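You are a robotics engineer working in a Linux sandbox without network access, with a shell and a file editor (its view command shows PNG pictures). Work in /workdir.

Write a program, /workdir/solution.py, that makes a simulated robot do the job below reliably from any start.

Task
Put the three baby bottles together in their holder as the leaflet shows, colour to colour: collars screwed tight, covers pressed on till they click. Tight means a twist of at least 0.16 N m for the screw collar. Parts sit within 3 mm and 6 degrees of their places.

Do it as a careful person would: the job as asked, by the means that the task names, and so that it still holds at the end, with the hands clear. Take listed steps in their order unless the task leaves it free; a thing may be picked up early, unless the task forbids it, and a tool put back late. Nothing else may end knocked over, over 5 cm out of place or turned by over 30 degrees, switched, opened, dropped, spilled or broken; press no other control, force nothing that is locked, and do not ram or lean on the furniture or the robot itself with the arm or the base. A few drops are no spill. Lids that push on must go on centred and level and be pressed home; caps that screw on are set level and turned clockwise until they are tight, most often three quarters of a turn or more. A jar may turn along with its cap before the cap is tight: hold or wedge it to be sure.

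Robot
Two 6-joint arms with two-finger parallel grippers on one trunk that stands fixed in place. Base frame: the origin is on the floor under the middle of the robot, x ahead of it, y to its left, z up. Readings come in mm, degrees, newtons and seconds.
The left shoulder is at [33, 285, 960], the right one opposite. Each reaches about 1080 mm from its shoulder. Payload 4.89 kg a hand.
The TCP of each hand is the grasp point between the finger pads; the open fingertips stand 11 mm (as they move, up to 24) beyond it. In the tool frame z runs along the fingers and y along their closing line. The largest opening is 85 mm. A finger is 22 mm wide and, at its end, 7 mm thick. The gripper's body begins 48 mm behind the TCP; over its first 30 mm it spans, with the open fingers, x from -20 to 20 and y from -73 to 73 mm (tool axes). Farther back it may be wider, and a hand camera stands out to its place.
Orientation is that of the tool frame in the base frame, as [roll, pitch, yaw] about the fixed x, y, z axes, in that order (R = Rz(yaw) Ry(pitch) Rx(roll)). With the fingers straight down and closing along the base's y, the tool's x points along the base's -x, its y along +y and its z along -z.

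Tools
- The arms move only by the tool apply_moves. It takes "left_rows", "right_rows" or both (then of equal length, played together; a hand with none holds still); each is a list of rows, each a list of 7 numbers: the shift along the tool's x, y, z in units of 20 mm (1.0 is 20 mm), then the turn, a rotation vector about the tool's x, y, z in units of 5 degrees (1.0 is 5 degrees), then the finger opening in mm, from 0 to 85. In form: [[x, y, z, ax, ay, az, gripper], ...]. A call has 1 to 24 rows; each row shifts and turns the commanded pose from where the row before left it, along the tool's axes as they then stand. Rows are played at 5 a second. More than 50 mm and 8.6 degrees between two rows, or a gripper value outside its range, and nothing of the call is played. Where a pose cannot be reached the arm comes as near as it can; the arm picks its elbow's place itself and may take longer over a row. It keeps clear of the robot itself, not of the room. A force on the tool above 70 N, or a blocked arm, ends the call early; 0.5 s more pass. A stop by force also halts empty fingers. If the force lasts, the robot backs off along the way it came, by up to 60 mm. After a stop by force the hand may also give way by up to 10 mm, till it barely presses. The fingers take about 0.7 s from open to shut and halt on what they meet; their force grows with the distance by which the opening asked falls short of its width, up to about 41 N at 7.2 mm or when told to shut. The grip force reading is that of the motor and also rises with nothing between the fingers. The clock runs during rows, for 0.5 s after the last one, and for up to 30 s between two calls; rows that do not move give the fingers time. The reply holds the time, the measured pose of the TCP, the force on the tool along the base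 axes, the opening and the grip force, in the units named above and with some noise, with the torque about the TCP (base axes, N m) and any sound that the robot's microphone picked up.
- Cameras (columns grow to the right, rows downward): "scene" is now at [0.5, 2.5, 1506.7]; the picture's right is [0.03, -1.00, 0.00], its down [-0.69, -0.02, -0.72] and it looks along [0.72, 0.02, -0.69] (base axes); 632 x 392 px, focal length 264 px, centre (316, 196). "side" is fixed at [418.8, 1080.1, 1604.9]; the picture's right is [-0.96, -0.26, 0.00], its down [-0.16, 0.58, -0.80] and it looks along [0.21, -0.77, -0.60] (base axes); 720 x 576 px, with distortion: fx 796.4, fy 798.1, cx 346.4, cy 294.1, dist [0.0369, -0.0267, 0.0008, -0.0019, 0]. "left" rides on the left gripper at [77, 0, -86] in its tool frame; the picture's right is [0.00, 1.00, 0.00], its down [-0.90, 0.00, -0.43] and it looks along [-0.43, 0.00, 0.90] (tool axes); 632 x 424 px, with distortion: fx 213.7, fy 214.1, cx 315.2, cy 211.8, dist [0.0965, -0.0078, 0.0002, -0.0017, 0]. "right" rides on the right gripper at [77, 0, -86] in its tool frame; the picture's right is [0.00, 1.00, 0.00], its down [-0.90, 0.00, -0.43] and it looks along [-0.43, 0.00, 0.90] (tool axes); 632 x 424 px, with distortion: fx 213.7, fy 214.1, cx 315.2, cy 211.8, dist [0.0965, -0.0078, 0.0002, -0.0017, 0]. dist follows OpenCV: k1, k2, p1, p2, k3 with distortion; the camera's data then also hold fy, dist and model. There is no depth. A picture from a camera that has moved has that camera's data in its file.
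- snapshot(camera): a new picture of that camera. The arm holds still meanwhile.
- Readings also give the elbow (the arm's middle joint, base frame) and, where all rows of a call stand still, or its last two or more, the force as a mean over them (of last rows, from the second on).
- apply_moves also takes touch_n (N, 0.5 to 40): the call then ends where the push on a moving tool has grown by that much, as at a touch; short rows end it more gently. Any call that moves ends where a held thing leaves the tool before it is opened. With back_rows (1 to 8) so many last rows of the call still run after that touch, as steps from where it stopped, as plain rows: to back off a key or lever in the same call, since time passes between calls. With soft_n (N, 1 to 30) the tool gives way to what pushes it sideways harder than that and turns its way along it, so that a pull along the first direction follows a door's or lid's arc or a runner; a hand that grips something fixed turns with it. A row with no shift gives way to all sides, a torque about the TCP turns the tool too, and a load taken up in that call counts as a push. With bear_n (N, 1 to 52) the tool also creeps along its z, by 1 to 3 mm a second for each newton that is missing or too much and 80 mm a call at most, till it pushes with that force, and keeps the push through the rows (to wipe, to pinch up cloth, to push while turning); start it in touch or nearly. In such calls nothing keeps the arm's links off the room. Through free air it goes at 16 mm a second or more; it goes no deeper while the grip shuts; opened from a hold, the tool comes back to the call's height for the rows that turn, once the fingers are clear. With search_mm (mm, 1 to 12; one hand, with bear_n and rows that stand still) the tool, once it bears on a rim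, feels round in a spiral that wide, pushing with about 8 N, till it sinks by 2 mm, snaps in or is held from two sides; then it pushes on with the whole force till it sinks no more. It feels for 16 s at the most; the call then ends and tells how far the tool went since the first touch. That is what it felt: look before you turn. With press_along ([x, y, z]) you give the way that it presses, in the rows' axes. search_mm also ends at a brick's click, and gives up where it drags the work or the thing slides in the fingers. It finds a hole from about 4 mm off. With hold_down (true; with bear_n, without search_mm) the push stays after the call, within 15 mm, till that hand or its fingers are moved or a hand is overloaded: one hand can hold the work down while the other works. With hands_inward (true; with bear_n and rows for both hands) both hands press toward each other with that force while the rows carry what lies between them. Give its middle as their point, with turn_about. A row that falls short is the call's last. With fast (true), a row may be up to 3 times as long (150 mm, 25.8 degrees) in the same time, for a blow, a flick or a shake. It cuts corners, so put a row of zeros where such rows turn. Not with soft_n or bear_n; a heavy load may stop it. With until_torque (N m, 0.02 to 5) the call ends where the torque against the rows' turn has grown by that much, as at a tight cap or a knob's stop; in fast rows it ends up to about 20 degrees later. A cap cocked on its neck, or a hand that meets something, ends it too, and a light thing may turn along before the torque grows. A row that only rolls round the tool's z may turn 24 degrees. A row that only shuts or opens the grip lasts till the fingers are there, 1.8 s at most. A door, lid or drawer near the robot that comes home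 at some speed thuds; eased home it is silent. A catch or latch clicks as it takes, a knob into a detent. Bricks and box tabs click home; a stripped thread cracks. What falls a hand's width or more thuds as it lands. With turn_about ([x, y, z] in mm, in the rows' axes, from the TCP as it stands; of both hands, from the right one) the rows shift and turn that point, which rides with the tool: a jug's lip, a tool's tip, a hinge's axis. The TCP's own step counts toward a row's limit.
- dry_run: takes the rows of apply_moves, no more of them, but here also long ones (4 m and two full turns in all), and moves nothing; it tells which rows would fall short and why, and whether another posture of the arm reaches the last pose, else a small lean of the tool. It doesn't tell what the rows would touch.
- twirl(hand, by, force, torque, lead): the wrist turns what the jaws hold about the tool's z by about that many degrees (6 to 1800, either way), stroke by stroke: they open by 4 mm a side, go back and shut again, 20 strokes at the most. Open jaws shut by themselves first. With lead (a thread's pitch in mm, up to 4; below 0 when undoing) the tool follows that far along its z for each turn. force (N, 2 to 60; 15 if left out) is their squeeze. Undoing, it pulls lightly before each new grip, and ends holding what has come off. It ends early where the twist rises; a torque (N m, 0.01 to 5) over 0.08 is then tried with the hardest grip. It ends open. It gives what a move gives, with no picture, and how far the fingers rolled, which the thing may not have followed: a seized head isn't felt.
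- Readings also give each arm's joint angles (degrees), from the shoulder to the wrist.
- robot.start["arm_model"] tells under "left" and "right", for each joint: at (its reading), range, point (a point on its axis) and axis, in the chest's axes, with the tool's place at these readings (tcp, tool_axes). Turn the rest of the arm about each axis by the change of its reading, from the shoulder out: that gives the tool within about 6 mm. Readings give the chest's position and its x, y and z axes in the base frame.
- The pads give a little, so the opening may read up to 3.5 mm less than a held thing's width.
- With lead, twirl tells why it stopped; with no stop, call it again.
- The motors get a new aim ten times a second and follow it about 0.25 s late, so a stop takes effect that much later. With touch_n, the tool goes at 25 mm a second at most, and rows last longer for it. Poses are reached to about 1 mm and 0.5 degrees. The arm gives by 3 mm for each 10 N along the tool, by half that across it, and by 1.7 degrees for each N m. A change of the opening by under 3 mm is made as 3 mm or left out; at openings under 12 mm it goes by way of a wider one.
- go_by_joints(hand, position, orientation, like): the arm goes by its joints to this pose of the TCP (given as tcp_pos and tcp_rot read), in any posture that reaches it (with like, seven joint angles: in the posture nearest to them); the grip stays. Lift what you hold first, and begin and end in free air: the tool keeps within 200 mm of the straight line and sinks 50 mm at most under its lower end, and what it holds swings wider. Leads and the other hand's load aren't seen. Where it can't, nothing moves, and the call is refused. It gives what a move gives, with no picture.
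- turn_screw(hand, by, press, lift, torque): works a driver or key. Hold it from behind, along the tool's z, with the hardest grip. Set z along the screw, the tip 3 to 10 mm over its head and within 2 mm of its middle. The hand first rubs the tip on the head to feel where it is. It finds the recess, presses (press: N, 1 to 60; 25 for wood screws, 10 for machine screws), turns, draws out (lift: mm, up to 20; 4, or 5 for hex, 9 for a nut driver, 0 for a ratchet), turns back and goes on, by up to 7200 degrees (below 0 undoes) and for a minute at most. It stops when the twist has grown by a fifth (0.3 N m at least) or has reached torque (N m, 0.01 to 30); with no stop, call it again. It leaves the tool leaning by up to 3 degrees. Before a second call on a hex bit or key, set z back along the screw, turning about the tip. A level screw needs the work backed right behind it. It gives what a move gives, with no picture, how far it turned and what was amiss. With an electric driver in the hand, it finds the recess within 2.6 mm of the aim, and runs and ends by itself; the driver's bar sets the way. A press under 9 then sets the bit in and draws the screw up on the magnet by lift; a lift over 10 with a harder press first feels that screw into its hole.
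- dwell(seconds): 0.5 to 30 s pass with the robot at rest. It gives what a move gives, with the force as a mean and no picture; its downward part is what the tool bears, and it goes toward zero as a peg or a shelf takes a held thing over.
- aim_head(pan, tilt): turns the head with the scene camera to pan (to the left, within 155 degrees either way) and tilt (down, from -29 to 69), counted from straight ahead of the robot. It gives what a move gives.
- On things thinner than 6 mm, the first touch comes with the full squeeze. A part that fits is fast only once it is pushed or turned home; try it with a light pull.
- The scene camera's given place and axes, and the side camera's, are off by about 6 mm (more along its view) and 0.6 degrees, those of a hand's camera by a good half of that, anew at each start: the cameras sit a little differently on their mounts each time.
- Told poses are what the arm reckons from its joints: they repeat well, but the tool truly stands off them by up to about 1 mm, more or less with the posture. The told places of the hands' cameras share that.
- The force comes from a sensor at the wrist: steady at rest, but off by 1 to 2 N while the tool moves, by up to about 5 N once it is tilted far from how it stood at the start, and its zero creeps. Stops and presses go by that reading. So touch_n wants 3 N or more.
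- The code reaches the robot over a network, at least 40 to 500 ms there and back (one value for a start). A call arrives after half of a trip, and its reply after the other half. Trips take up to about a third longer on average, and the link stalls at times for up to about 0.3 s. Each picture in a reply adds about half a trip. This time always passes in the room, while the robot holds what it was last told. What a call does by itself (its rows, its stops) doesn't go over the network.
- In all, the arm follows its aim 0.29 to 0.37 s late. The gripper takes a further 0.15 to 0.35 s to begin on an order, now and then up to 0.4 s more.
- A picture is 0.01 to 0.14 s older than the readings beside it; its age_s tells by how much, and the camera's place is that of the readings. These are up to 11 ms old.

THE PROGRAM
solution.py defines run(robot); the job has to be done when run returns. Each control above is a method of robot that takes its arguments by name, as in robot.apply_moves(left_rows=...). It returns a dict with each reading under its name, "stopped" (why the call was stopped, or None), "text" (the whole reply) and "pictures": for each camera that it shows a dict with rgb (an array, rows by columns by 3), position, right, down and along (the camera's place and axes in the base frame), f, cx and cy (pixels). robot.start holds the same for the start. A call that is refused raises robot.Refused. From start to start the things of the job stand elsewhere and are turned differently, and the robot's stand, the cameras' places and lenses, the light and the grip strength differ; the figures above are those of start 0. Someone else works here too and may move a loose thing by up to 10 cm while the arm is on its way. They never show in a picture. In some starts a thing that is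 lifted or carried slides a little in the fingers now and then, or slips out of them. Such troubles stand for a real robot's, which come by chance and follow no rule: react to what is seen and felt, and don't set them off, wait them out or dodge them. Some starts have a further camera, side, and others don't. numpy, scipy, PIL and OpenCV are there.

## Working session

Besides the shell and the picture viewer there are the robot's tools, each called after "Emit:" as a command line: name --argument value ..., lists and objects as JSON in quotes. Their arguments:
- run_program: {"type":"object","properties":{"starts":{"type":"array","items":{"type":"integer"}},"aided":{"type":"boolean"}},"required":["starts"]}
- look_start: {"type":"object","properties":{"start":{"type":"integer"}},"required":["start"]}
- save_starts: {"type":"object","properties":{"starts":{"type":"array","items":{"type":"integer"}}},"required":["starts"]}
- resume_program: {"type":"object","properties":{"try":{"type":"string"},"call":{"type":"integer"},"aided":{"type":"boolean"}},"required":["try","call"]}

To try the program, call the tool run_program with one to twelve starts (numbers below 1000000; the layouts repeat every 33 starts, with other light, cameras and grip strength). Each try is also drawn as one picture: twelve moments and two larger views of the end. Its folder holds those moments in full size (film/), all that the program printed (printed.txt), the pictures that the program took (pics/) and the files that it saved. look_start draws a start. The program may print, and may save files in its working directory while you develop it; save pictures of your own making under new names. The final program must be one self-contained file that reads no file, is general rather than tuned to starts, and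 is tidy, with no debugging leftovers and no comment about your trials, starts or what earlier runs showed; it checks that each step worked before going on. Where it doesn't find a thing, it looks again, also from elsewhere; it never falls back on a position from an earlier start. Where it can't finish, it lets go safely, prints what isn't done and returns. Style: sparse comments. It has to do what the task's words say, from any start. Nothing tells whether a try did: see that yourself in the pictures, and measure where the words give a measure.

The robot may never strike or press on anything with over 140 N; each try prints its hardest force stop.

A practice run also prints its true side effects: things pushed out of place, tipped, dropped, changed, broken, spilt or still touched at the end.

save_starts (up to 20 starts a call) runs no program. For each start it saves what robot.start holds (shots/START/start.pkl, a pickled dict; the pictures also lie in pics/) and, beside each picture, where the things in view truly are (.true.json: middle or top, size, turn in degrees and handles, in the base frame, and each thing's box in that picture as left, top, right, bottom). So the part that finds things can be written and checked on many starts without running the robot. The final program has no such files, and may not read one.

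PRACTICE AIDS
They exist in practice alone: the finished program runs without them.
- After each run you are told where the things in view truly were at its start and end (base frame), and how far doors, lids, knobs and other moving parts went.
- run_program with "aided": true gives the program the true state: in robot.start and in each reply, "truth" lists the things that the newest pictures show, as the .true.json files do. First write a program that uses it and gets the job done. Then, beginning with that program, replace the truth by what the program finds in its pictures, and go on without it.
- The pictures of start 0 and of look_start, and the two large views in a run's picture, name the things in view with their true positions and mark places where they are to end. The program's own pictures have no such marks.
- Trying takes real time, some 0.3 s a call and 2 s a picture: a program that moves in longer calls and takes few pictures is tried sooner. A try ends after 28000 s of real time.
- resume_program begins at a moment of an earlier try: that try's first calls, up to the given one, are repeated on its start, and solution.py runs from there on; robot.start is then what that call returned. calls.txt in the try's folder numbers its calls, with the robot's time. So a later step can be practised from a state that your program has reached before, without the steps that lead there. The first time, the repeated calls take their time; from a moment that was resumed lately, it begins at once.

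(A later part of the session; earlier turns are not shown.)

```bash
cd /workdir && cat parts/p5_find.py parts/p6_plan.py
```

```text
# ---------------------------------------------------------------- finding things

WORK_AREA = np.array([[410.0, -660.0], [1090.0, 780.0]])
CELL = 5.0
RESTING_TILTS = dict(ring={0: 1}, bottle={0: 1, 90: 24, 180: 1}, vent={0: 1, 76: 24, 127: 18, 180: 1},
                     teat={0: 1, 18: 8, 112: 12}, collar={0: 1, 16: 6, 90: 6, 180: 1},
                     cover={0: 1, 14: 6, 93: 12, 180: 1})
SURE = dict(ring=0.55, bottle=0.55, vent=0.6, teat=0.85, collar=0.6, cover=0.7)


def votes(views, names, axes):
    """For each material, how well the views agree that it fills each cell of a grid."""
    cells = np.stack(np.meshgrid(*axes, indexing='ij'), -1).reshape(-1, 3)
    agree, judged = np.zeros((2, len(cells), len(names)), np.float32)
    for view in views:
        pixel = view.project(cells)
        seen = np.flatnonzero(view.sees(pixel))
        trust = np.float32(np.clip(330 / norm(cells[seen] - view.eye, axis=1), 0, 1) ** 2)[:, None]
        ground = view.map('beige') - view.map('rubber') + view.map('mat')
        against = 0.4 + 0.6 * ground - 0.25 * view.map('glass')
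        looks = view.at(np.dstack([view.map(name) for name in names] + [against]), pixel[seen])
        agree[seen] += trust * looks[:, :-1]
        judged[seen] += trust * np.maximum(looks[:, :-1], looks[:, -1:])
    share = agree / (judged + 0.04 * len(views) + 0.1)
    return {name: share[:, k].reshape([len(a) for a in axes]) for k, name in enumerate(names)}


def nearest_views(views, thing, count=5):
    usable = [v for v in views if v.sees(v.project(thing.middle[None]))[0]]
    return sorted(usable, key=lambda v: norm(v.eye - thing.middle))[:count]


class Table:
    """Height maps of what stays put: mats, pegs, cloths and the leaflet."""
    CORNER, STEP, SIZE = np.array([360.0, -780.0]), 2.0, (470, 850)
    MAT_SIZE, LEAFLET_WIDTH, LEAFLET_TOP, LEAFLET_LEAN = (320, 260), 420, 1012, 0.42

    def __init__(self, views):
        axes = [c + np.arange(n) * self.STEP for c, n in zip(self.CORNER, self.SIZE)]
        self.spots = np.stack(np.meshgrid(*axes, indexing='ij'), -1)
        share = votes(views, ['mat', 'paper', 'beige', 'cloth'], [axes[0][::2], axes[1][::2], [MAT - 3]])
        share = {name: cv2.resize(s[..., 0], self.SIZE[::-1]) for name, s in share.items()}
        self.ground = np.full(self.SIZE, TABLE, np.float32)
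        self.pegs = []
        for _ in range(2):
            middle, yaw = self.rectangle(share['mat'] * (self.ground == TABLE), self.MAT_SIZE)
            self.ground[self.covered(middle, yaw, self.MAT_SIZE)] = MAT
            pegs = [Thing('peg', 'mat', np.append(middle, MAT) + turn(UP * yaw) @ [110, y, 0]) for y in (-86, 0, 86)]
            for peg in pegs:
                fit([peg], nearest_views(views, peg), (7, 4, 2), STANDING)
            self.pegs = max(self.pegs, pegs, key=lambda row: sum(peg.score for peg in row))

        behind_mats = self.spots[self.ground == MAT, 0].max() + 20
        middle, yaw = self.rectangle(share['paper'] * (self.ground == TABLE), (60, self.LEAFLET_WIDTH), behind_mats)
        self.leaflet = middle, yaw  # DEV
        behind, aside = np.moveaxis((self.spots - middle) @ turn(UP * yaw)[:2, :2], -1, 0)
        board = np.minimum(TABLE + (behind + 33) / self.LEAFLET_LEAN, self.LEAFLET_TOP)
        board[abs(aside) > self.LEAFLET_WIDTH / 2 + 8] = 0
        cloth = ndimage.binary_closing(ndimage.binary_opening(share['cloth'] > 0.4, iterations=3), iterations=6)
        self.heaps = np.where(cloth, TABLE + np.minimum(15 + 1.5 * self.STEP * ndimage.distance_transform_edt(cloth), 95), 0)
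        self.fixed = np.float32(np.maximum.reduce([self.ground, board, self.heaps]))
        bare = ndimage.binary_opening(share['beige'] + share['mat'] > 0.55, iterations=4)
        rows, columns = (np.flatnonzero(p > 0.3 * p.max()) for p in (bare.sum(1), bare.sum(0)))
        top = np.zeros(self.SIZE, bool)
        top[max(rows[0], 1):rows[-1], max(columns[0], 1):columns[-1]] = True
        self.inland = ndimage.distance_transform_edt(top) * self.STEP

    def rectangle(self, share, size, behind=0):
        """Where a rectangle of that size best outlines a patch of the map."""
        reach = int(np.hypot(*size) / 2 / self.STEP) + 12
        grid = np.stack(np.mgrid[-reach:reach + 1, -reach:reach + 1], -1) * self.STEP
        found = []
        for yaw in np.arange(-20, 20.1, 1.0):
            local = grid @ turn(UP * yaw)[:2, :2]
            beyond = (abs(local) - np.divide(size, 2)).max(-1)
            kernel = -np.sign(beyond) * np.clip(1 - abs(beyond) / 20, 0, 1) * ~((behind > 0) & (local[..., 0] > size[0] / 2 - 20))
            response = cv2.filter2D(share, -1, np.float32(kernel), borderType=cv2.BORDER_CONSTANT)
            response *= self.spots[..., 0] > behind
            found.append((response.max(), yaw, self.spots.reshape(-1, 2)[response.argmax()]))
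        _, yaw, middle = max(found, key=lambda f: f[0])
        return middle, yaw

    def covered(self, middle, yaw, size):
        return (abs((self.spots - middle[:2]) @ turn(UP * yaw)[:2, :2]) <= np.divide(size, 2)).all(-1)

    @classmethod
    def cells(cls, points):
        return tuple(np.clip((points[..., k] - cls.CORNER[k]) / cls.STEP + 0.5, 0, cls.SIZE[k] - 1).astype(int) for k in (0, 1))

    def at(self, heights, points):
        return heights[self.cells(points)]


def resting_axes(kind):
    return [heading(azimuth, tilt) for tilt, count in RESTING_TILTS[kind].items() for azimuth in np.arange(count) * 360 / count]


def guesses(kind, colour, share, corner, places, table, raised):
    """The poses in which the part best covers cells of its colour, with none of that colour around it."""
    margin = 16
    padded = np.pad(share, margin)
    strides = np.array(padded.strides) // padded.itemsize
    seeds = np.argwhere(ndimage.uniform_filter(share, (3, 3, 3) if kind in ('vent', 'teat') else (11, 11, 3)) > 0.1)
    spots = corner + seeds * CELL
    usable = (table.at(table.inland, spots) > 0) & (table.at(table.fixed, spots) < spots[:, 2] + 25)
    seeds, spots = seeds[usable], spots[usable]
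    ground = np.full(len(seeds), PLATE) if kind == 'ring' else table.at(table.ground, spots)
    found = []
    shape, heart = SHAPES['band' if kind == 'bottle' else kind], HEART[kind]
    for axis in resting_axes(kind):
        lowest = spots[:, 2] + Thing(kind, colour, -axis * heart, axis).lowest
        rest = ground if abs(axis[2]) == 1 else TABLE + 3
        resting = (lowest > rest - 4) & (lowest < rest + 5 + raised)
        here = spots[resting]
        at = ((seeds[resting] + margin) @ strides)[:, None]
        inner, outer = (padded.ravel()[at + np.round((p - UP * heart) @ frame_about(axis).T / CELL).astype(int) @ strides].mean(1)
                        for p in (shape.skin(10, -2), shape.skin(14, 8)))
        worth = inner - 0.7 * outer
        for _ in range(places if len(here) else 0):
            best = np.argmax(worth)
            if worth[best] > 0.1:
                found.append((worth[best], here[best], axis))
            worth[norm(here - here[best], axis=1) < 22] = 0
    kept = []
    for worth, spot, axis in sorted(found, key=lambda f: -f[0]):
        rivals = [k for k in kept if norm(k[1] - spot) < 22]
        new_place = not rivals and sum(k[3] for k in kept) < places
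        new_way = 0 < len(rivals) < 3 and worth > 0.75 * rivals[0][0] and all(k[2] @ axis < 0.96 for k in rivals)
        if new_place or new_way or axis[2] == 1:
            kept.append((worth, spot, axis, new_place))
    return [Thing(kind, colour, spot - axis * heart, axis) for _, spot, axis, _ in kept]


def standing_bottles(views, colour, table, area):
    """Guesses from the near side of the band, which is all that shows of it from above."""
    spots = table.spots[::3, ::3].reshape(-1, 2)
    spots = spots[((spots > area[0]) & (spots < area[1])).all(1)]
    spots = np.column_stack([spots, table.at(table.ground, spots)])
    spots = spots[(table.at(table.inland, spots) > 0) & (table.at(table.fixed, spots) < MAT + 25)]
    worth = np.zeros(len(spots))
    for view in views:
        toward = unit((view.eye - spots) * [1, 1, 0])
        aside = toward[:, [1, 0, 2]] * [1, -1, 0]
        for out, side, height, sign in ((26, 0, 35, 1), (26, 0, 55, 1), (18, 18, 45, 1), (18, -18, 45, 1),
                                        (26, 0, 16, -1), (26, 0, 74, -1), (0, 34, 45, -1), (0, -34, 45, -1)):
            pixel = view.project(spots + toward * out + aside * side + UP * height)
            worth += sign * view.at(view.map(colour), pixel) * view.sees(pixel)
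    found = []
    while len(found) < 4 and worth.max(initial=0) > 2:
        best = spots[np.argmax(worth)]
        found.append(Thing('bottle', colour, best))
        worth[norm(spots - best, axis=1) < 30] = 0
    return found


def plausible(thing, table):
    """From 0 to 1: whether the thing rests on the table or a mat in a way that it could stay in."""
    if thing.kind == 'ring':
        return 1.0
    corners = thing.shape.corner[thing.shape.convex]
    around = np.linspace(0, 2 * np.pi, 24, endpoint=False)
    rims = np.array([(r * np.cos(a), r * np.sin(a), z) for r, z in corners for a in around])
    points = np.vstack([thing.foot + rims @ frame_about(thing.axis).T, thing.skin(5)])
    gaps = [points[:, 2] - table.at(table.ground, points + [x, y, 0]) for x in (-3, 3) for y in (-3, 3)]
    gap = np.min(gaps, 0)
    touching = np.float32(points[gap < np.max(gaps, 0).min() + 2, :2])
    balance_point = thing.foot + thing.axis * dict(vent=62, teat=12).get(thing.kind, thing.shape.top / 2)
    overhang = -cv2.pointPolygonTest(cv2.convexHull(touching), tuple(balance_point[:2]), True)
    sunk = ramp(TABLE - points[:, 2].min(), 3, 9)
    return float((1 - 0.25 * ramp(gap.min(), 3, 8)) * (1 - 0.25 * ramp(overhang, 3, 8)) * (1 - sunk))


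def overlap(a, b):
    if norm(a.middle - b.middle) > 110:
        return False
    cores = [t.foot + np.outer(np.linspace(*dict(vent=(66, 78), bottle=(22, 86), cover=(18, 28)).get(t.kind, (10, 14)), 5), t.axis)
             for t in (a, b)]
    limit = 0.6 * sum(dict(vent=12, teat=14).get(t.kind, 25) for t in (a, b))
    return norm(cores[0][:, None] - cores[1], axis=2).min() < limit


def settle(thing, views, table, others):
    """Fits a rough guess to the views and scores it."""
    near = nearest_views(views, thing)
    slide([thing], near, 12)
    if fit([thing], near, (5, 3), [6, 6, 0.3, 1, 1, 1] if thing.axis[2] == 1 else FREE / 3, others) > 0.18:
        thing.score = fit([thing], near, (5, 3, 2), FREE, others) * plausible(thing, table)
    return thing


def polish(thing, views, table, others):
    """Tries the thing's other resting poses at the same place and keeps the best."""
    near = nearest_views(views, thing, 3)
    trials = []
    for axis in resting_axes(thing.kind) + [-thing.axis]:
        trial = Thing(thing.kind, thing.colour, thing.heart - axis * HEART[thing.kind], axis)
        trial.foot[2] += (table.at(table.ground, thing.heart) if abs(axis[2]) == 1 else TABLE + 3) - trial.lowest
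        slide([trial], near, 10)
        fit([trial], near, (4, 3), FREE / 3)
        trials.append(trial)
    best = sorted(trials, key=lambda t: -t.score)[:4]
    return max([thing] + [settle(t, views, table, others) for t in best], key=lambda t: t.score)


def find(views, wanted, table, known=(), area=WORK_AREA, raised=0, thorough=True):
    """Looks for the wanted (kind, colour) pairs on the table, away from the known things."""
    corner = np.append(area[0], TABLE + 2)
    names = {colour: 'rubber' if colour == 'beige' else colour for _, colour in wanted}
    share = votes(views, list(names.values()), [np.arange(a, b, CELL) for a, b in zip(corner, np.append(area[1], TABLE + 115))])
    candidates = []
    for kind, colour in sorted(set(wanted)):
        places = wanted.count((kind, colour)) + (6 if kind == 'teat' else 4)
        rough = guesses(kind, colour, share[names[colour]], corner, places, table, raised)
        if kind == 'bottle':
            rough += standing_bottles(views, colour, table, area)
        candidates += [settle(t, views, table, table.pegs) for t in rough if not any(overlap(t, other) for other in known)]
    things, wanted = [], list(wanted)
    for thing in sorted(candidates, key=lambda t: -t.score / SURE[t.kind]):
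        if (thing.kind, thing.colour) not in wanted or thing.score < 0.2 or any(overlap(thing, t) for t in things + list(known)):
            continue
        if thorough and thing.kind != 'ring' and (thing.score < SURE[thing.kind] or thing.tilt > 45):
            thing = polish(thing, views, table, table.pegs)
        if thing.score > (0.6 if thorough else 0.45) * SURE[thing.kind] and not any(overlap(thing, t) for t in things + list(known)):
            things.append(thing)
            wanted.remove((thing.kind, thing.colour))
    global CANDS; CANDS = candidates + things  # DEV
    return things


def calibrate(things, views, table, spans):
    """Refines the cameras' mounts on these things; those that stand flat give the height."""
    slacks = []
    for thing in things:
        height = PLATE if thing.kind == 'ring' else table.at(table.ground, thing.foot)
        ring = thing.foot + np.array([heading(a) for a in range(0, 360, 30)]) * (thing.shape.radius + 5)
        flat = thing.kind == 'ring' or thing.kind != 'vent' and thing.tilt < 9 and np.ptp(table.at(table.ground, ring)) == 0
        if flat:
            thing.axis, thing.foot = UP, np.append(thing.middle[:2], height)
        slacks.append(STANDING if flat else FREE)
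    adjust(things, slacks, views, spans)



# ---------------------------------------------------------------- the arms' geometry (the left one mirrors the right)

MIRROR = dict(left=np.array([1.0, -1.0, 1.0]), right=np.ones(3))
SHOULDER = np.array([60.0, -420.0, 960.0])
SIDESTEP, UPPER_ARM, FOREARM, WRIST, HAND_LENGTH = 134.0, 425.0, 392.0, 100.0, 242.0
JOINT_RANGE = np.array([[-100, 100], [-85, 105], [16, 150], [-55, 190], [22, 158], [-169, 169]])
PARKED = np.array([470.0, -540.0, 1130.0])
LENS, GAZE = np.array([77.0, 0.0, -86.0]), np.array([-0.43, 0.0, 0.9])
WRIST_BALL = 45 * np.array([-UP] + [heading(azimuth, tilt) for tilt in (95, 135) for azimuth in range(0, 360, 60)])


def arm_plane(swing):
    c, s = np.cos(swing), np.sin(swing)
    return np.stack([c, s, 0 * c], -1), np.stack([-s, c, 0 * c], -1)


def joints_for(hand, places, axes):
    """The joint angles for these tool poses; the arm stretches straight toward those beyond its reach."""
    flip = MIRROR[hand]
    x, z = axes[..., 0] * flip, axes[..., 2] * flip
    wrist = places * flip - HAND_LENGTH * z - SHOULDER
    swing = np.arctan2(wrist[..., 1], wrist[..., 0]) - np.arcsin(SIDESTEP / np.maximum(norm(wrist[..., :2], axis=-1), SIDESTEP))
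    out, side = arm_plane(swing)
    pitch = np.pi / 2 + np.arctan2(-(z * out).sum(-1), -z[..., 2])
    link = out * np.sin(pitch)[..., None] + UP * np.cos(pitch)[..., None]
    r, h = ((wrist - WRIST * link) * out).sum(-1), (wrist - WRIST * link)[..., 2]
    elbow = np.arccos(np.clip((r * r + h * h - UPPER_ARM ** 2 - FOREARM ** 2) / (2 * UPPER_ARM * FOREARM), -1, 1))
    lift = np.arctan2(r, h) - np.arctan2(FOREARM * np.sin(elbow), UPPER_ARM + FOREARM * np.cos(elbow))
    roll = np.arctan2((x * np.cross(link, z)).sum(-1), -(x * link).sum(-1))
    bend = np.arccos(np.clip((z * side).sum(-1), -1, 1))
    return np.degrees(np.stack([swing, lift, elbow, lift + elbow + np.pi / 2 - pitch, bend, roll], -1))


def pose_at(hand, joints):
    """The tool's places and axes at these joint angles, and points along the wrist and forearm."""
    swing, lift, elbow, nod, bend, roll = np.radians(np.moveaxis(joints, -1, 0))[..., None]
    out, side = arm_plane(swing[..., 0])
    pitch = lift + elbow + np.pi / 2 - nod
    upper, fore, link = (out * np.sin(a) + UP * np.cos(a) for a in (lift, lift + elbow, pitch))
    z = np.cross(side, link) * np.sin(bend) + side * np.cos(bend)
    x = np.cross(link, z) * np.sin(roll) - link * np.cos(roll)
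    end = SHOULDER + UPPER_ARM * upper + FOREARM * fore
    wrist = end + SIDESTEP * side + WRIST * link
    spine = ([wrist, wrist - 25 * z] + [wrist - k * link for k in (50, 110)] + [end + k * side for k in (-15, 35, 85)]
             + [end - k * fore for k in (60, 120, 180)])
    flip = MIRROR[hand]
    axes = np.stack([x * flip, np.cross(z * flip, x * flip), z * flip], -1)
    return (wrist + HAND_LENGTH * z) * flip, axes, np.stack(spine, -2) * flip


def within_range(joints):
    return ((joints >= JOINT_RANGE[:, 0]) & (joints <= JOINT_RANGE[:, 1])).all(-1)


def facing_down(yaw=0.0, lean=0.0):
    return turn(UP * yaw) @ turn([0, -lean, 0]) @ np.diag([-1.0, 1.0, -1.0])


# ---------------------------------------------------------------- keeping clear

class Obstacles:
    """A height map of what the hands must keep clear of, swollen by a series of margins."""
    MARGINS = (0, 2, 4, 6, 9, 13, 18, 24)
    AISLE = (-720, 860)

    def __init__(self, ground, heights):
        self.ground, self.heights = ground, heights
        discs = [cv2.getStructuringElement(cv2.MORPH_ELLIPSE, (margin // 2 * 2 + 1,) * 2) for margin in self.MARGINS]
        self.floors = np.dstack([cv2.dilate(heights, disc) + margin for disc, margin in zip(discs, self.MARGINS)])

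    def gap(self, hand, joints, carried):
        """The least room left round the arm, and the points that its tool carries, in each posture."""
        places, axes, spine = pose_at(hand, joints)
        arm = (spine[:, :, None] + WRIST_BALL).reshape(len(joints), -1, 3)
        points = np.hstack([places[:, None] + carried[:, :3] @ axes.transpose(0, 2, 1), arm])
        extra = np.append(carried[:, 3], np.full(arm.shape[1], 10))
        cells = Table.cells(points)
        beside = np.append(-4, self.MARGINS)[(points[..., 2:] > self.floors[cells]).sum(-1)] - extra
        below = 4 * (points[..., 2] - self.ground[cells] - extra - 1)
        wall = np.minimum(points[..., 1] - self.AISLE[0], self.AISLE[1] - points[..., 1])
        other_hand = norm(spine - (PARKED + UP * 130) * MIRROR[hand] * [1, -1, 1], axis=2).min(1) - 240
        return np.minimum(np.minimum(np.minimum(beside, below), wall).min(1), other_hand)


def climb(hand, place, axes, rise):
    """Joint angles on the way straight up; at full stretch the hand draws in."""
    way = []
    for height in np.linspace(0, rise, int(np.ceil(rise / 30)) + 1):
        inward = unit((SHOULDER * MIRROR[hand] - place) * [1, 1, 0])
        choices = joints_for(hand, place + UP * height + np.outer(np.arange(0, 150, 3), inward), axes)
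        way.append(choices[np.argmax(choices[:, 2] > JOINT_RANGE[2, 0] - 2)])
    return np.array(way)


def crossing(hand, start, end):
    """Joint angles between two postures, spaced for one row each."""
    places, axes, _ = pose_at(hand, np.linspace(start, end, 21))
    turns = [norm(turn_of(a.T @ b)) for a, b in zip(axes, axes[1:])]
    return np.linspace(start, end, int(20 * max(norm(np.diff(places, axis=0), axis=1).max() / 40, max(turns) / 7.5)) + 2)


def route(hand, start, end, obstacles, carried):
    """The lowest clear way between two poses, as up to three legs: up, across and down."""
    ends = obstacles.gap(hand, np.array([joints_for(hand, *pose) for pose in (start, end)]), carried)
    lows = [place[2] + (carried[:, :3] @ axes[2]).min() for place, axes in (start, end)]
    for level in [min(lows), max(lows)] + [z for z in range(830, 1121, 30) if z > min(lows)]:
        up, down = (climb(hand, *pose, max(level - low, 0)) for pose, low in zip((start, end), lows))
        across = crossing(hand, up[-1], down[-1])
        wanted = 12 if len(across) > 3 else min(12, ends.min())
        if (obstacles.gap(hand, np.linspace(up[-1], down[-1], 3 * len(across)), carried).min() >= wanted
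                and all(obstacles.gap(hand, leg, carried).min() >= min(gap, 4) - 2 for leg, gap in zip((up, down), ends))):
            return [leg[1:] for leg in (up, across, down[::-1]) if len(leg) > 1]
    return None


# ---------------------------------------------------------------- choosing grips

# For each kind: from which end the grip is measured (1: foot), how far the fingers stay from that end, and the width there.
# The first grip is the one to assemble with; the others serve to lay a part down another way.
GRIPS = dict(bottle=[(1, 54, 51), (1, 24, 51), (-1, 34, 51)], vent=[(1, 73, 20), (-1, 26, 8), (1, 34, 8)],
             teat=[(1, 4.5, 28)], collar=[(1, 3, 49), (-1, 7, 49)], cover=[(1, 7, 49), (-1, 26, 49)],
             ring=[(1, 5, 58)])
LOOK_RISE = 80.0


def way_out(axes):
    """The steepest direction that runs between the pads."""
    return unit(UP - axes[..., 1] * axes[..., 2, 1:2])


class Hold:
    """How a part lies in the hand: its foot and axis in the tool's frame."""

    def __init__(self, kind, end, clear, width, slant):
        self.kind, self.width, self.slant = kind, width, slant
        along, side = heading(0, 180 - slant), np.copysign(1, slant)
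        beyond = min(np.interp(abs(slant), [0, 15, 30, 45, 60, 90], [-11, -6, -2, 0, 2, 7]), width / 2)
        corner = np.array([-11 * side, 0, finger_reach(width)])
        origin = corner - beyond * side * heading(0, 90 - slant) - clear * along
        self.foot, self.axis = origin + along * SHAPES[kind].top * (end < 0), along * end

    def points(self):
        skin = Thing(self.kind, None, self.foot, self.axis).skin(6)
        return np.column_stack([skin, np.zeros(len(skin))])

    def fits(self):
        x, y, z, _ = self.points().T
        fouls_pad = (abs(x) < 12) & (abs(y) > self.width / 2 + 2) & (z < finger_reach(self.width) + 1)
        return not (fouls_pad | (abs(x) < 24) & (z < -40)).any()

    def poses(self, thing):
        """The tool poses, all round the part's axis, that have the part where the thing is."""
        level = np.cross(UP, thing.axis) if thing.tilt > 0.5 else np.array([0.0, 1.0, 0.0])
        spins = turn(np.outer(np.arange(0, 360, 15), UP))
        axes = frame_with(thing.axis, level) @ spins @ frame_with(self.axis, np.array([0.0, 1.0, 0.0])).T
        return thing.foot - axes @ self.foot, axes

    def pose_near(self, thing, axes):
        """The tool pose, turned least from these axes, that has the part where the thing is."""
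        now = axes @ self.axis
        axes = turn(unit(np.cross(now, thing.axis)) * angle_between(now, thing.axis)) @ axes
        return thing.foot - axes @ self.foot, axes


def holds(kind, assembling):
    every = [Hold(kind, *grip, slant) for grip in GRIPS[kind][:1 if assembling else None] for slant in range(-90, 91, 15)]
    return [hold for hold in every if hold.fits()]


def appraise(arm, places, axes, obstacles, carried, rise):
    """The cost of working at each pose, coming from rise above it; infinite where that can't be done."""
    joints = joints_for(arm.hand, places, axes)
    above = joints_for(arm.hand, places + way_out(axes) * rise, axes)
    lean = np.degrees(np.arccos(np.clip(-axes[:, 2, 2], -1, 1)))
    usable = within_range(joints) & within_range(above) & (abs(joints - above)[:, 5] < 90) & (lean < 80) & (abs(axes[:, 2, 1]) < 0.52)
    gap = np.full(len(places), -1.0)
    if usable.any():
        gap[usable] = np.minimum(obstacles.gap(arm.hand, joints[usable], carried),
                                 obstacles.gap(arm.hand, (2 * joints + above)[usable] / 3, carried))
    cost = (0.4 * np.maximum(10 - gap, 0) ** 2 + (lean / 25) ** 2 + (4 * axes[:, 2, 1]) ** 2 + ((joints[:, 4] - 90) / 30) ** 2
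            + 4 * ramp(above[:, 2], 45, 16) + 3 * ramp(joints[:, 0], 25, 60) + abs(joints - arm.joints).max(1) / 90)
    return np.where(gap >= 2, cost, np.inf)


class Stop:
    """The cheapest way for the arm to have its hand at the thing, with the fingers open by one of the spreads."""

    def __init__(self, arm, hold, thing, obstacles, spreads, rise):
        self.arm, self.hold, self.thing, self.obstacles, self.rise = arm, hold, thing, obstacles, rise
        places, axes = hold.poses(thing)
        costs = np.array([appraise(arm, places, axes, obstacles, hand_points(hold.width + spread, hold.width), rise) + 6 * k
                          for k, spread in enumerate(spreads)])
        k, n = np.unravel_index(costs.argmin(), costs.shape)
        self.cost, self.place, self.axes, self.opening = costs[k, n], places[n], axes[n], hold.width + spreads[k]
        self.above = self.place + way_out(self.axes) * rise


def plans(arms, part, around, goals, assembling):
    """Ways to take the part and bring it to one of the goals (thing, obstacles, rise): (cost, pick, put), cheapest first."""
    found = []
    for arm, hold in itertools.product(arms, holds(part.kind, assembling)):
        pick = Stop(arm, hold, part, around, (20, 9), LOOK_RISE)
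        for goal, obstacles, rise in goals if pick.cost < np.inf else ():
            put = Stop(arm, hold, goal, obstacles, (12,), rise)
            if put.cost < np.inf:
                found.append((pick.cost + put.cost + abs(hold.slant) / 8 + 2 * (hold.slant != 0), pick, put))
    return sorted(found, key=lambda plan: plan[0])


def viewpoints(arm, spot, obstacles):
    """Tool poses from which the hand's camera sees the spot from different sides, in the order to visit them."""
    outward = unit((spot - SHOULDER * MIRROR[arm.hand]) * [1, 1, 0])
    found = []
    for side in range(0, 360, 90):
        axes = np.array([turn(np.cross(outward, UP) * lean) @ facing_down(side + yaw) for lean in (0, 15, 30) for yaw in (0, -20, 20)])
        places = spot - axes @ (LENS + 290 * GAZE)
        cost = appraise(arm, places, axes, obstacles, hand_points(85, 85) + [0, 0, 0, 8], 0)
        if cost.min() < np.inf:
            found.append((places[cost.argmin()], axes[cost.argmin()]))
    return sorted(found, key=lambda pose: joints_for(arm.hand, *pose)[5])
```

```bash
cd /workdir && cat parts/p7_scene.py parts/p8_arm.py parts/pz_dev.py; cat build.py dev.py show.py
```

```text
# ---------------------------------------------------------------- what is where

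ORDER = ('bottle', 'vent', 'teat', 'collar', 'cover')
SET_DOWN = dict(bottle=PLATE, vent=PLATE + 34, teat=PLATE + 104, collar=PLATE + 96, cover=PLATE + 107)
HOME = dict(SET_DOWN, collar=PLATE + 91, cover=PLATE + 105)
HOVER = dict(bottle=50, vent=83, teat=45, collar=62, cover=52)
LAID_AT = dict(bottle=(0, 90), vent=(77,), teat=(0, 105), collar=(0, 90), cover=(0, 90))
HOLDER_SIZE = (256, 88)
EASY_REACH = 885.0


def colour_of(kind, bottle):
    return dict(vent='blue', teat='beige').get(kind, bottle)


RINGS = [('ring', colour) for colour in COLOURS]
PARTS = [(kind, colour_of(kind, colour)) for kind in ORDER for colour in COLOURS]


class Scene:
    """The table, the loose parts, and for each colour the stack of ring and parts in the holder."""

    def __init__(self, table, things):
        self.table = table
        self.stacks = {t.colour: [t] for t in things if t.kind == 'ring'}
        self.loose = [t for t in things if t.kind != 'ring']
        self.unsure = []

    @property
    def built(self):
        return [thing for stack in self.stacks.values() for thing in stack]

    @property
    def things(self):
        return self.built + self.loose + self.table.pegs

    @property
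    def missing(self):
        known = collections.Counter((thing.kind, thing.colour) for thing in self.things)
        return list((collections.Counter(PARTS) - known).elements())

    @property
    def holder_yaw(self):
        x, y, _ = self.stacks['yellow'][0].foot - self.stacks['green'][0].foot
        return np.degrees(np.arctan2(y, x))

    def waiting_for(self, kind):
        return [colour for colour, stack in self.stacks.items() if len(stack) == ORDER.index(kind) + 1]

    def seat(self, kind, colour):
        return Thing(kind, colour_of(kind, colour), np.append(self.stacks[colour][-1].foot[:2], SET_DOWN[kind]))

    def obstacles(self, without=()):
        table = self.table
        plate = table.covered(self.stacks['pink'][0].foot, self.holder_yaw, HOLDER_SIZE)
        heights = np.where(table.fixed > MAT, table.fixed, np.float32(0))
        for spot in self.unsure:
            heights = np.maximum(heights, np.float32(MAT + 104) * (norm(table.spots - spot[:2], axis=2) < 170))
        for thing in self.things:
            if thing not in without:
                skin = thing.skin(1.5)
                np.maximum.at(heights, Table.cells(skin), np.float32(skin[:, 2]))
        return Obstacles(cv2.dilate(np.where(plate, np.float32(PLATE), table.ground), np.ones((3, 3))), heights)

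    def goal(self, kind, colour, part):
        return self.seat(kind, colour), self.obstacles(self.stacks[colour][1:] + [part]), HOVER[kind]

    def free_spots(self, obstacles, near, count=5):
        """Level places with room round them, the roomiest and nearest first."""
        level = cv2.morphologyEx(obstacles.ground, cv2.MORPH_GRADIENT, np.ones((3, 3))) == 0
        room = ndimage.distance_transform_edt(level & (obstacles.heights == 0) & (self.table.inland > 30)) * Table.STEP
        worth = np.where(room > 45, np.minimum(room, 90) - norm(self.table.spots - near[:2], axis=2) / 25, -np.inf)
        worth -= np.maximum(self.table.spots[..., 0] - 780, 0) / 3
        spots = []
        while len(spots) < count and worth.max() > -np.inf:
            cell = np.unravel_index(worth.argmax(), worth.shape)
            spots.append(np.append(self.table.spots[cell], obstacles.ground[cell]))
            worth[norm(self.table.spots - spots[-1][:2], axis=2) < 90] = -np.inf
        return spots

    def lay_downs(self, part, obstacles, tilt):
        """Goals that have the part rest on a free spot with its axis at that tilt."""
        goals = []
        for spot in self.free_spots(obstacles, part.heart):
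            for azimuth in range(0, 360, 45) if tilt else [0]:
                axis = heading(azimuth, tilt)
                thing = Thing(part.kind, part.colour, spot - axis * part.shape.top / 2, axis)
                thing.foot[2] += spot[2] + 1 - thing.lowest
                goals.append((thing, obstacles, 50))
        return goals

    def around(self, part):
        """The obstacles to taking the part: all but itself and a stack that it sits on."""
        under = [t for stack in self.stacks.values() if norm((part.heart - stack[0].foot)[:2]) < 25 for t in stack]
        return self.obstacles([part] + under)

    def detour(self, arms, part, seats):
        """The best way to lay the part down elsewhere such that it can be brought to a seat from there."""
        around, best, onward = self.around(part), (np.inf, None, None), {}
        for tilt in LAID_AT[part.kind]:
            for cost, pick, put in plans(arms, part, around, self.lay_downs(part, around, tilt), False):
                if cost < best[0] and put.thing not in onward:
                    onward[put.thing] = min([way[0] for way in plans(arms, put.thing, around, seats, True)], default=np.inf)
                    best = min(best, (cost + onward[put.thing], pick, put), key=lambda way: way[0])
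            if best[1]:
                return best
        return None

    def shifted_holder(self, shift):
        return np.vstack([ring.foot + shift + turn(UP * self.holder_yaw) @ [x, y, 0] for ring in self.stacks['pink'][:1]
                          for x in np.linspace(-0.5, 0.5, 65) * HOLDER_SIZE[0] for y in np.linspace(-0.5, 0.5, 23) * HOLDER_SIZE[1]])

    def holder_shift(self):
        """The least shift over the free table that brings every ring within easy reach of an arm."""
        shoulders = np.array([SHOULDER * MIRROR[hand] for hand in HANDS])
        rings = np.array([stack[0].foot for stack in self.stacks.values()])
        taken = (self.obstacles(self.built).floors[..., 2] > TABLE) | (cv2.dilate(self.table.ground, np.ones((5, 5))) > TABLE)
        choices = []
        for azimuth in range(120, 241, 10):
            for distance in range(0, 49, 4):
                shift = heading(azimuth) * distance
                if distance and self.table.at(taken, self.shifted_holder(shift)).sum() > self.table.at(taken, self.shifted_holder(0)).sum():
                    break
                farthest = norm((rings[:, None] + shift - shoulders)[..., :2], axis=2).min(1).max()
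                choices.append((10 * max(farthest - EASY_REACH, 0) + distance, shift))
        return min(choices, key=lambda choice: choice[0])[1]


# ---------------------------------------------------------------- moving an arm

class Mishap(Exception):
    """A step didn't go as planned."""


class Arm:
    def __init__(self, robot, hand):
        self.robot, self.hand = robot, hand
        self.camera = Camera()
        self.opening = 85.0
        self.hold = self.part = None
        self.read(robot.start)

    def read(self, reply):
        self.place, angles, self.width, self.force, self.moment = (
            np.array(reply[f'{self.hand}_{name}'], float) for name in ('tcp_pos', 'tcp_rot', 'width', 'force', 'moment'))
        self.axes = Rotation.from_euler('xyz', angles, degrees=True).as_matrix()
        self.joints = joints_for(self.hand, self.place, self.axes)
        self.stopped, self.text = reply['stopped'], reply['text']
        DBG.reply(self, reply)  # DEV

    def carried(self):
        width = round(float(self.width))
        points = hand_points(max(width, round(self.opening)), width)
        return points if self.hold is None else np.vstack([points, self.hold.points()])

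    def load(self):
        """The held part, where it is now."""
        self.part.foot, self.part.axis = self.place + self.axes @ self.hold.foot, self.axes @ self.hold.axis
        return self.part

    def play(self, poses, **options):
        """Moves through the poses, one row each, and tells whether something stopped it."""
        rows, place, axes = [], self.place, self.axes
        for next_place, next_axes in poses:
            step = np.append(axes.T @ (next_place - place) / 20, turn_of(axes.T @ next_axes) / 5)
            rows.append(step.tolist() + [float(self.opening)])
            place, axes = next_place, next_axes
        for first in range(0, len(rows), 24):
            self.read(self.robot.apply_moves(**{f'{self.hand}_rows': rows[first:first + 24]}, **options))
            if self.stopped:
                break
        stopped = self.stopped
        if self.hold is not None and 'left the tool' in (stopped or ''):
            self.read(self.robot.dwell(seconds=1))
        if self.hold is not None and self.opening < self.hold.width and self.width < self.opening + 1.2:
            self.load()
            self.hold = None
            raise Mishap(f'the {self.part.kind} slipped out of the fingers')
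        return bool(stopped)

    def line(self, place, axes, step, start=None):
        """Poses along the straight way there, at most step apart."""
        start, start_axes = start or (self.place, self.axes)
        twist = turn_of(axes @ start_axes.T)
        count = int(max(norm(place - start) / step, norm(twist) / 6)) + 1
        return [(start + (place - start) * k / count, turn(twist * k / count) @ start_axes) for k in range(1, count + 1)]

    def follow(self, poses):
        if self.play(poses + poses[-1:]) or norm(self.place - poses[-1][0]) > 8:
            raise Mishap(f'the {self.hand} arm was held up')

    def reach(self, place, axes):
        """Goes straight there through free air, and corrects what is left."""
        for _ in range(3):
            if norm(place - self.place) > 0.35 or norm(turn_of(axes @ self.axes.T)) > 0.3:
                self.follow(self.line(place, axes, 25))

    def rise(self, height, way=UP):
        self.follow(self.line(self.place + way * height, self.axes, 15))

    def feel(self, place, axes, force, slow=0.0):
        """Goes straight there until it touches something, the last stretch slowly; tells whether it touched."""
        before = place - unit(place - self.place) * min(slow, norm(place - self.place))
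        poses = self.line(before, axes, 5 if slow else 10) + self.line(place, axes, 1.5, (before, axes))
        return self.play(poses, touch_n=force)

    def grip(self, opening):
        self.opening = min(opening, 85.0)
        self.play([(self.place, self.axes)])

    def bear(self, force, rows=3):
        self.play([(self.place, self.axes)] * rows, bear_n=force)

    def look(self):
        picture = self.robot.snapshot(camera=self.hand)
        DBG.picture(self, picture)  # DEV
        return View(picture['pictures'][self.hand], self.camera, (self.place, self.axes), float(self.width))


import re, pickle, time, traceback
np.set_printoptions(precision=1, suppress=True, linewidth=250)
KINDS = {'feeding bottle': 'bottle', 'vent tube': 'vent', 'rubber teat': 'teat', 'screw collar': 'collar', 'teat cover': 'cover', 'bottle holder': 'ring'}


class DBG:
    log, pics, truth, t, job, lines = [], [], None, 0, None, []

    @classmethod
    def begin(cls, job):
        cls.job, cls.t0 = job, time.time()

    @classmethod
    def say(cls, *a):
        cls.lines.append(f'{cls.t:6.1f} c{cls.calls} ' + ' '.join(cls.text(x) for x in a))
    calls = -2

    @classmethod
    def text(cls, x):
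        if isinstance(x, Thing):
            return f'<{x.colour} {x.kind} {x.middle} t{x.tilt:.0f} s{x.score:.2f}>'
        if isinstance(x, (list, tuple)):
            return '[' + ' '.join(cls.text(y) for y in x) + ']'
        if isinstance(x, (float, np.floating)) or isinstance(x, np.ndarray) and x.ndim == 0:
            return f'{float(x):.2f}'
        if isinstance(x, np.ndarray) and abs(x).max() < 1.5:
            return np.array2string(x, precision=2)
        return re.sub(r'stopped in row (\d+) \(\w+ hand\):', r'stop\1', str(x)).replace('the force on the tool changed by as much', 'touch')[:170 if isinstance(x, str) and 'force on the tool changed' not in x else 60 if not isinstance(x, str) else 12]

    @classmethod
    def reply(cls, arm, r):
        cls.t = r['time_s']
        cls.calls += 1
        extra = [l[:260] for l in r['text'].split('\n') if not l.startswith(('time_s', 'left_', 'right_', 'chest', 'head')) and l.strip() and 'joints allow' not in l]
        cls.log.append(('reply', cls.t, arm.hand, arm.place, arm.axes, arm.width, arm.force, arm.moment, extra))
        if cls.job and any('force on the tool changed' not in l for l in extra):
            cls.say('   TEXT', *extra)

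    @classmethod
    def picture(cls, arm, r):
        cls.calls += 1
        p = dict(r['pictures'][arm.hand])
        p['rgb'] = cv2.imencode('.png', p['rgb'])[1]
        cls.truth = r.get('truth')
        p.update(hand=arm.hand, tcp=arm.place, axes=arm.axes, width=float(arm.width), truth=cls.truth, mount=arm.camera.mount, gain=arm.camera.gain, t=cls.t)
        cls.pics.append(p)

    @classmethod
    def note(cls, tag, job, *a):
        cls.say(tag, *a)
        if job.scene and tag in ('survey', 'plan', 'plan aside', 'search'):
            cls.log.append(('scene', cls.t, tag, len(cls.pics), [(t.kind, t.colour, t.foot.copy(), t.axis.copy()) for t in job.scene.built + job.scene.loose]))

    @classmethod
    def fitted(cls, tag, view, before, after, axes=None, group=None):
        d = after.heart - before.heart
        if axes is not None:
            d = d @ axes
        true = [t for t in cls.truth or [] if KINDS.get(t['name']) == after.kind and after.kind != 'ring']
        err = ''
        if true:
            t = min(true, key=lambda t: norm(after.middle - t['centre']))
            err = f"err {after.middle - t['centre']} tilt {after.tilt:.0f}/{t['tilt']}"
        cls.log.append(('fit', cls.t, tag, len(cls.pics) - 1, [(t.kind, t.colour, t.foot.copy(), t.axis.copy()) for t in group or [after]],
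                        (before.foot.copy(), before.axis.copy()), after.score, after.seen, err))
        if tag != 'review' or after.seen > 30 and after.score < 0.6 * SURE[after.kind]:
            cls.say(f'   p{len(cls.pics) - 1}', tag, after.colour, after.kind, f's{after.score:.2f}/{after.seen:.0f}', 'd', np.round(d, 1), f'a{angle_between(before.axis, after.axis):.1f}', err)

    points, start = {}, None

    @classmethod
    def checkpoint(cls, job, busy):
        if not busy:
            return
        flat = lambda ts: [(t.kind, t.colour, t.foot.copy(), t.axis.copy()) for t in ts]
        if 'table' not in cls.points:
            cls.points['table'] = {k: (flat(v) if k == 'pegs' else np.float32(v) if isinstance(v, np.ndarray) else v) for k, v in vars(job.scene.table).items()}
        cls.points[cls.calls] = dict(stacks={c: flat(s) for c, s in job.scene.stacks.items()}, loose=flat(job.scene.loose),
                                     cams=[(a.camera.mount, a.camera.gain, a.opening) for a in job.arms], fastened=[(t.kind, t.colour) for t in job.fastened])
        cls.say('CHECKPOINT')

    @classmethod
    def resume(cls, job):
        if cls.start is None:
            return False
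        saved = pickle.load(open(cls.start[0] + '/points.pkl', 'rb'))
        p = saved[cls.start[1]]
        cls.calls = cls.start[1]
        table = Table.__new__(Table)
        table.__dict__.update(saved['table'])
        table.pegs = [Thing(*t) for t in table.pegs]
        job.scene = Scene(table, [Thing(*t) for t in p['loose']])
        job.scene.stacks = {c: [Thing(*t) for t in s] for c, s in p['stacks'].items()}
        for a, c in zip(job.arms, p['cams']):
            a.camera.mount, a.camera.gain, a.opening = c
        job.fastened = {t for t in job.scene.built if (t.kind, t.colour) in p.get('fastened', [])}
        return True

    @classmethod
    def end(cls):
        import gzip
        pickle.dump(cls.points, open('points.pkl', 'wb'))
        cls.say('END real', time.time() - cls.t0, 'cpu', time.process_time())
        open('trace.txt', 'w').write('\n'.join(cls.lines) + '\n')
        pickle.dump((cls.log, cls.pics), open('log.pkl', 'wb'))
import glob,re,sys
final='final' in sys.argv
fs=[f for f in sorted(glob.glob('/workdir/parts/p*.py')) if not (final and 'pz_' in f)]
s=''.join(open(f).read() for f in fs)
if final: s=''.join(l for l in s.splitlines(True) if not l.rstrip().endswith('# DEV')); s=re.sub(r'\n{4,}','\n\n\n',s)
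if 'resume' in sys.argv: s+=f"\nDBG.start = ({glob.glob('/workdir/runs/'+sys.argv[2]+'*')[0]!r}, {sys.argv[3]})\n"
compile(s,'s','exec'); open('/workdir/solution.py','w').write(s); print(len(s.splitlines()),'lines')
import glob,pickle,sys,time,os
_src=''.join(open(f).read() for f in sorted(glob.glob('/workdir/parts/p*.py')))
open('/tmp/all.py','w').write(_src)
exec(compile(_src,'/tmp/all.py','exec'))
np.set_printoptions(precision=2, suppress=True, linewidth=200)
def rpy(r): return Rotation.from_euler('xyz', r, degrees=True).as_matrix()
def load_views(path,cams=None,sel=None):
    L=pickle.load(open(path,'rb')); cams=cams or {h:Camera() for h in HANDS}; V=[]
    for i,p in enumerate(L):
        if sel is not None and i not in sel: continue
        v=View(p,cams[p['hand']],(np.array(p['tcp']),rpy(p['rot'])),p['width']); v.hand=p['hand']; v.pic=p; v.i=i; V.append(v)
    return V,cams
def draw(view,things,scale=3,box=None,held=False,span=2):
    global DEV
    DEV=[]
    for t in things: match_edges(view,t,span,held=held)
    D=DEV; DEV=None
    im=np.ascontiguousarray(view.pic['rgb'][:,:,::-1])
    if box is None: box=(0,0,im.shape[1],im.shape[0])
    x0,y0,x1,y1=box
    M=np.array([[scale,0,(-x0+.5)*scale-.5],[0,scale,(-y0+.5)*scale-.5]],float)
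    im=cv2.warpAffine(im,M,(int((x1-x0)*scale),int((y1-y0)*scale)),flags=cv2.INTER_CUBIC)
    for d in D:
        for p,a,o,s in zip(d[3],d[4],d[6],d[7]):
            q=M@[*p,1]; q2=M@[*(p+a*o),1]
            if s>.2: cv2.line(im,tuple(np.int32(q*16)),tuple(np.int32(q2*16)),(0,255,255),1,cv2.LINE_AA,4)
            cv2.circle(im,tuple(np.int32(q*16)),16,(0,0,255) if s>.2 else (255,0,0),-1,cv2.LINE_AA,4)
    return im
def crop(view,t,px=300,held=False,pad=1.15,things=None):
    c=view.project(t.middle[None])[0]; r=t.shape.reach[-1]/2*view.focal[0]/max(20,((t.middle-view.eye)@view.axes[2]))*pad
    im=draw(view,things or [t],px/(2*r),(c[0]-r,c[1]-r,c[0]+r,c[1]+r),held)
    return cv2.resize(im,(px,px))
def sheet(ims,cols,name='/workdir/v/a.png'):
    ims=list(ims)
    while len(ims)%cols: ims.append(np.zeros_like(ims[0]))
    cv2.imwrite(name,np.vstack([np.hstack(ims[i:i+cols]) for i in range(0,len(ims),cols)]))
KIND={'feeding bottle':'bottle','vent tube':'vent','rubber teat':'teat','screw collar':'collar','teat cover':'cover'}
def truth_things(T):
    out=[];n={}
    for t in T:
        c=np.array(t['centre'])
        if t['name']=='bottle holder':
            for k,col in enumerate(COLOURS):
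                p=c+heading(t["yaw"])*86*(k-1); o=Thing('ring',col,[p[0],p[1],752]); o.ttilt=0; o.true=o.middle; out.append(o)
        elif t['name'] in KIND:
            k=KIND[t['name']]; i=n.get(k,0); n[k]=i+1
            o=Thing(k,{'vent':'blue','teat':'beige'}.get(k,COLOURS[i%3]),c-UP*SHAPES[k].top/2); o.ttilt=t['tilt']; o.true=c; out.append(o)
    return out
def from_truth(o,V):
    best=None
    for az in (range(0,360,45 if o.ttilt<40 else 20) if o.ttilt>2 else [0]):
        ax=heading(az,o.ttilt); t=Thing(o.kind,o.colour,o.true-ax*o.shape.top/2,ax)
        vs=sorted([v for v in V if v.sees(v.project(t.middle[None]))[0]],key=lambda v:norm(v.eye-t.middle))[:5]
        fit(t,vs,(6,4,2),np.array([4,4,4,10,10.]) if o.ttilt>2 else np.array([4,4,4,.1,.1]))
        if best is None or t.score>best.score: best=t
    best.true=o.true; best.ttilt=o.ttilt
    return best
SETS={s:f'/workdir/runs/011_start{s}/log.pkl' for s in (0,1,2,4,5,6,8,9,10,11,12,13)}; SETS[7]='/workdir/runs/010_start7/log.pkl'
def all_truth(s): return json.load(open(f'/workdir/shots/{s}/pics/000_scene.true.json'))
import json
def survey(s,cal=True):
    V,cams=load_views(SETS[s])
    for h in HANDS: balance([v for v in V if v.hand==h])
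    T=None
    if cal:
        TT,m,sw=pickle.load(open('/workdir/cal3.pkl','rb'))[s]
        for h in HANDS: cams[h].mount=m[h]
        for v,w in zip(V,sw): v.sway=w; v.aim()
        T=[]
        for k,c,f,a,tilt,true in TT:
            t=Thing(k,c,f,a); t.ttilt=tilt; t.true=true; T.append(t)
    return V,cams,T
def show_maps(v):
    out=np.zeros(v.raw.shape,np.float32)
    for k,c in dict(green=(0,255,0),pink=(200,80,255),yellow=(0,255,255),blue=(255,60,0),beige=(20,50,80),rubber=(235,205,175),mat=(90,70,30),glass=(50,50,50),cloth=(0,0,150)).items(): out+=v.map(k)[...,None]*np.float32(c)
    return np.uint8(np.clip(out,0,255))
def found(s):
    V,cams,T=survey(s); TT,m,sw=pickle.load(open(f'/workdir/v/found{s}.pkl','rb'))
    for h in HANDS: cams[h].mount=m[h]
    for v,w in zip(V,sw): v.sway=w; v.aim()
    return V,cams,T,[Thing(*t) for t in TT]
def run_log(name):
    d=glob.glob(f'/workdir/runs/{name}*')[0]; return pickle.load(open(d+'/log.pkl','rb'))
def run_view(P,i):
    p=dict(P[i]); p['rgb']=cv2.imdecode(p['rgb'],1); c=Camera(); c.mount=P[max(i,min(12,len(P)-1))]['mount'] if i>=12 else next((q['mount'] for q in P[12:] if q['hand']==p['hand']),p['mount']); c.gain=next((q['gain'] for q in P[12:] if q['hand']==p['hand']),p['gain'])
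    v=View(p,c,(p['tcp'],p['axes']),p['width']); v.pic=p; v.hand=p['hand']; return v
import dev; from dev import *
# show.py run pic[:tag[:zoom]] ...
L,P=run_log(sys.argv[1]); ims=[]
for a in sys.argv[2:]:
    i,*r=a.split(':'); i=int(i); v=run_view(P,i); tag=r[0] if r else ''
    fits=[l for l in L if l[0]=='fit' and l[3]==i and (tag in ('','all') or l[2]==tag)]
    if tag in ('','all','none'):
        T=[Thing(*t) for l in fits if l[2] not in ('stack','hold') for t in l[4]] if tag!='none' else []
        im=draw(v,T,1) if T else np.ascontiguousarray(v.pic['rgb'][:,:,::-1])
        if tag=='all': im[v.clear==0]=im[v.clear==0]//2+np.uint8([0,60,0])
        ims.append(cv2.resize(im,(632,424)))
    else:
        T=[Thing(*t) for t in fits[-1][4]]; pad=float(r[1]) if len(r)>1 else 1.3
        im=crop(v,T[-1],424,tag=='hold',pad,T); ims.append(cv2.copyMakeBorder(im,0,0,104,104,0))
sheet(ims,min(2,len(ims)))
```

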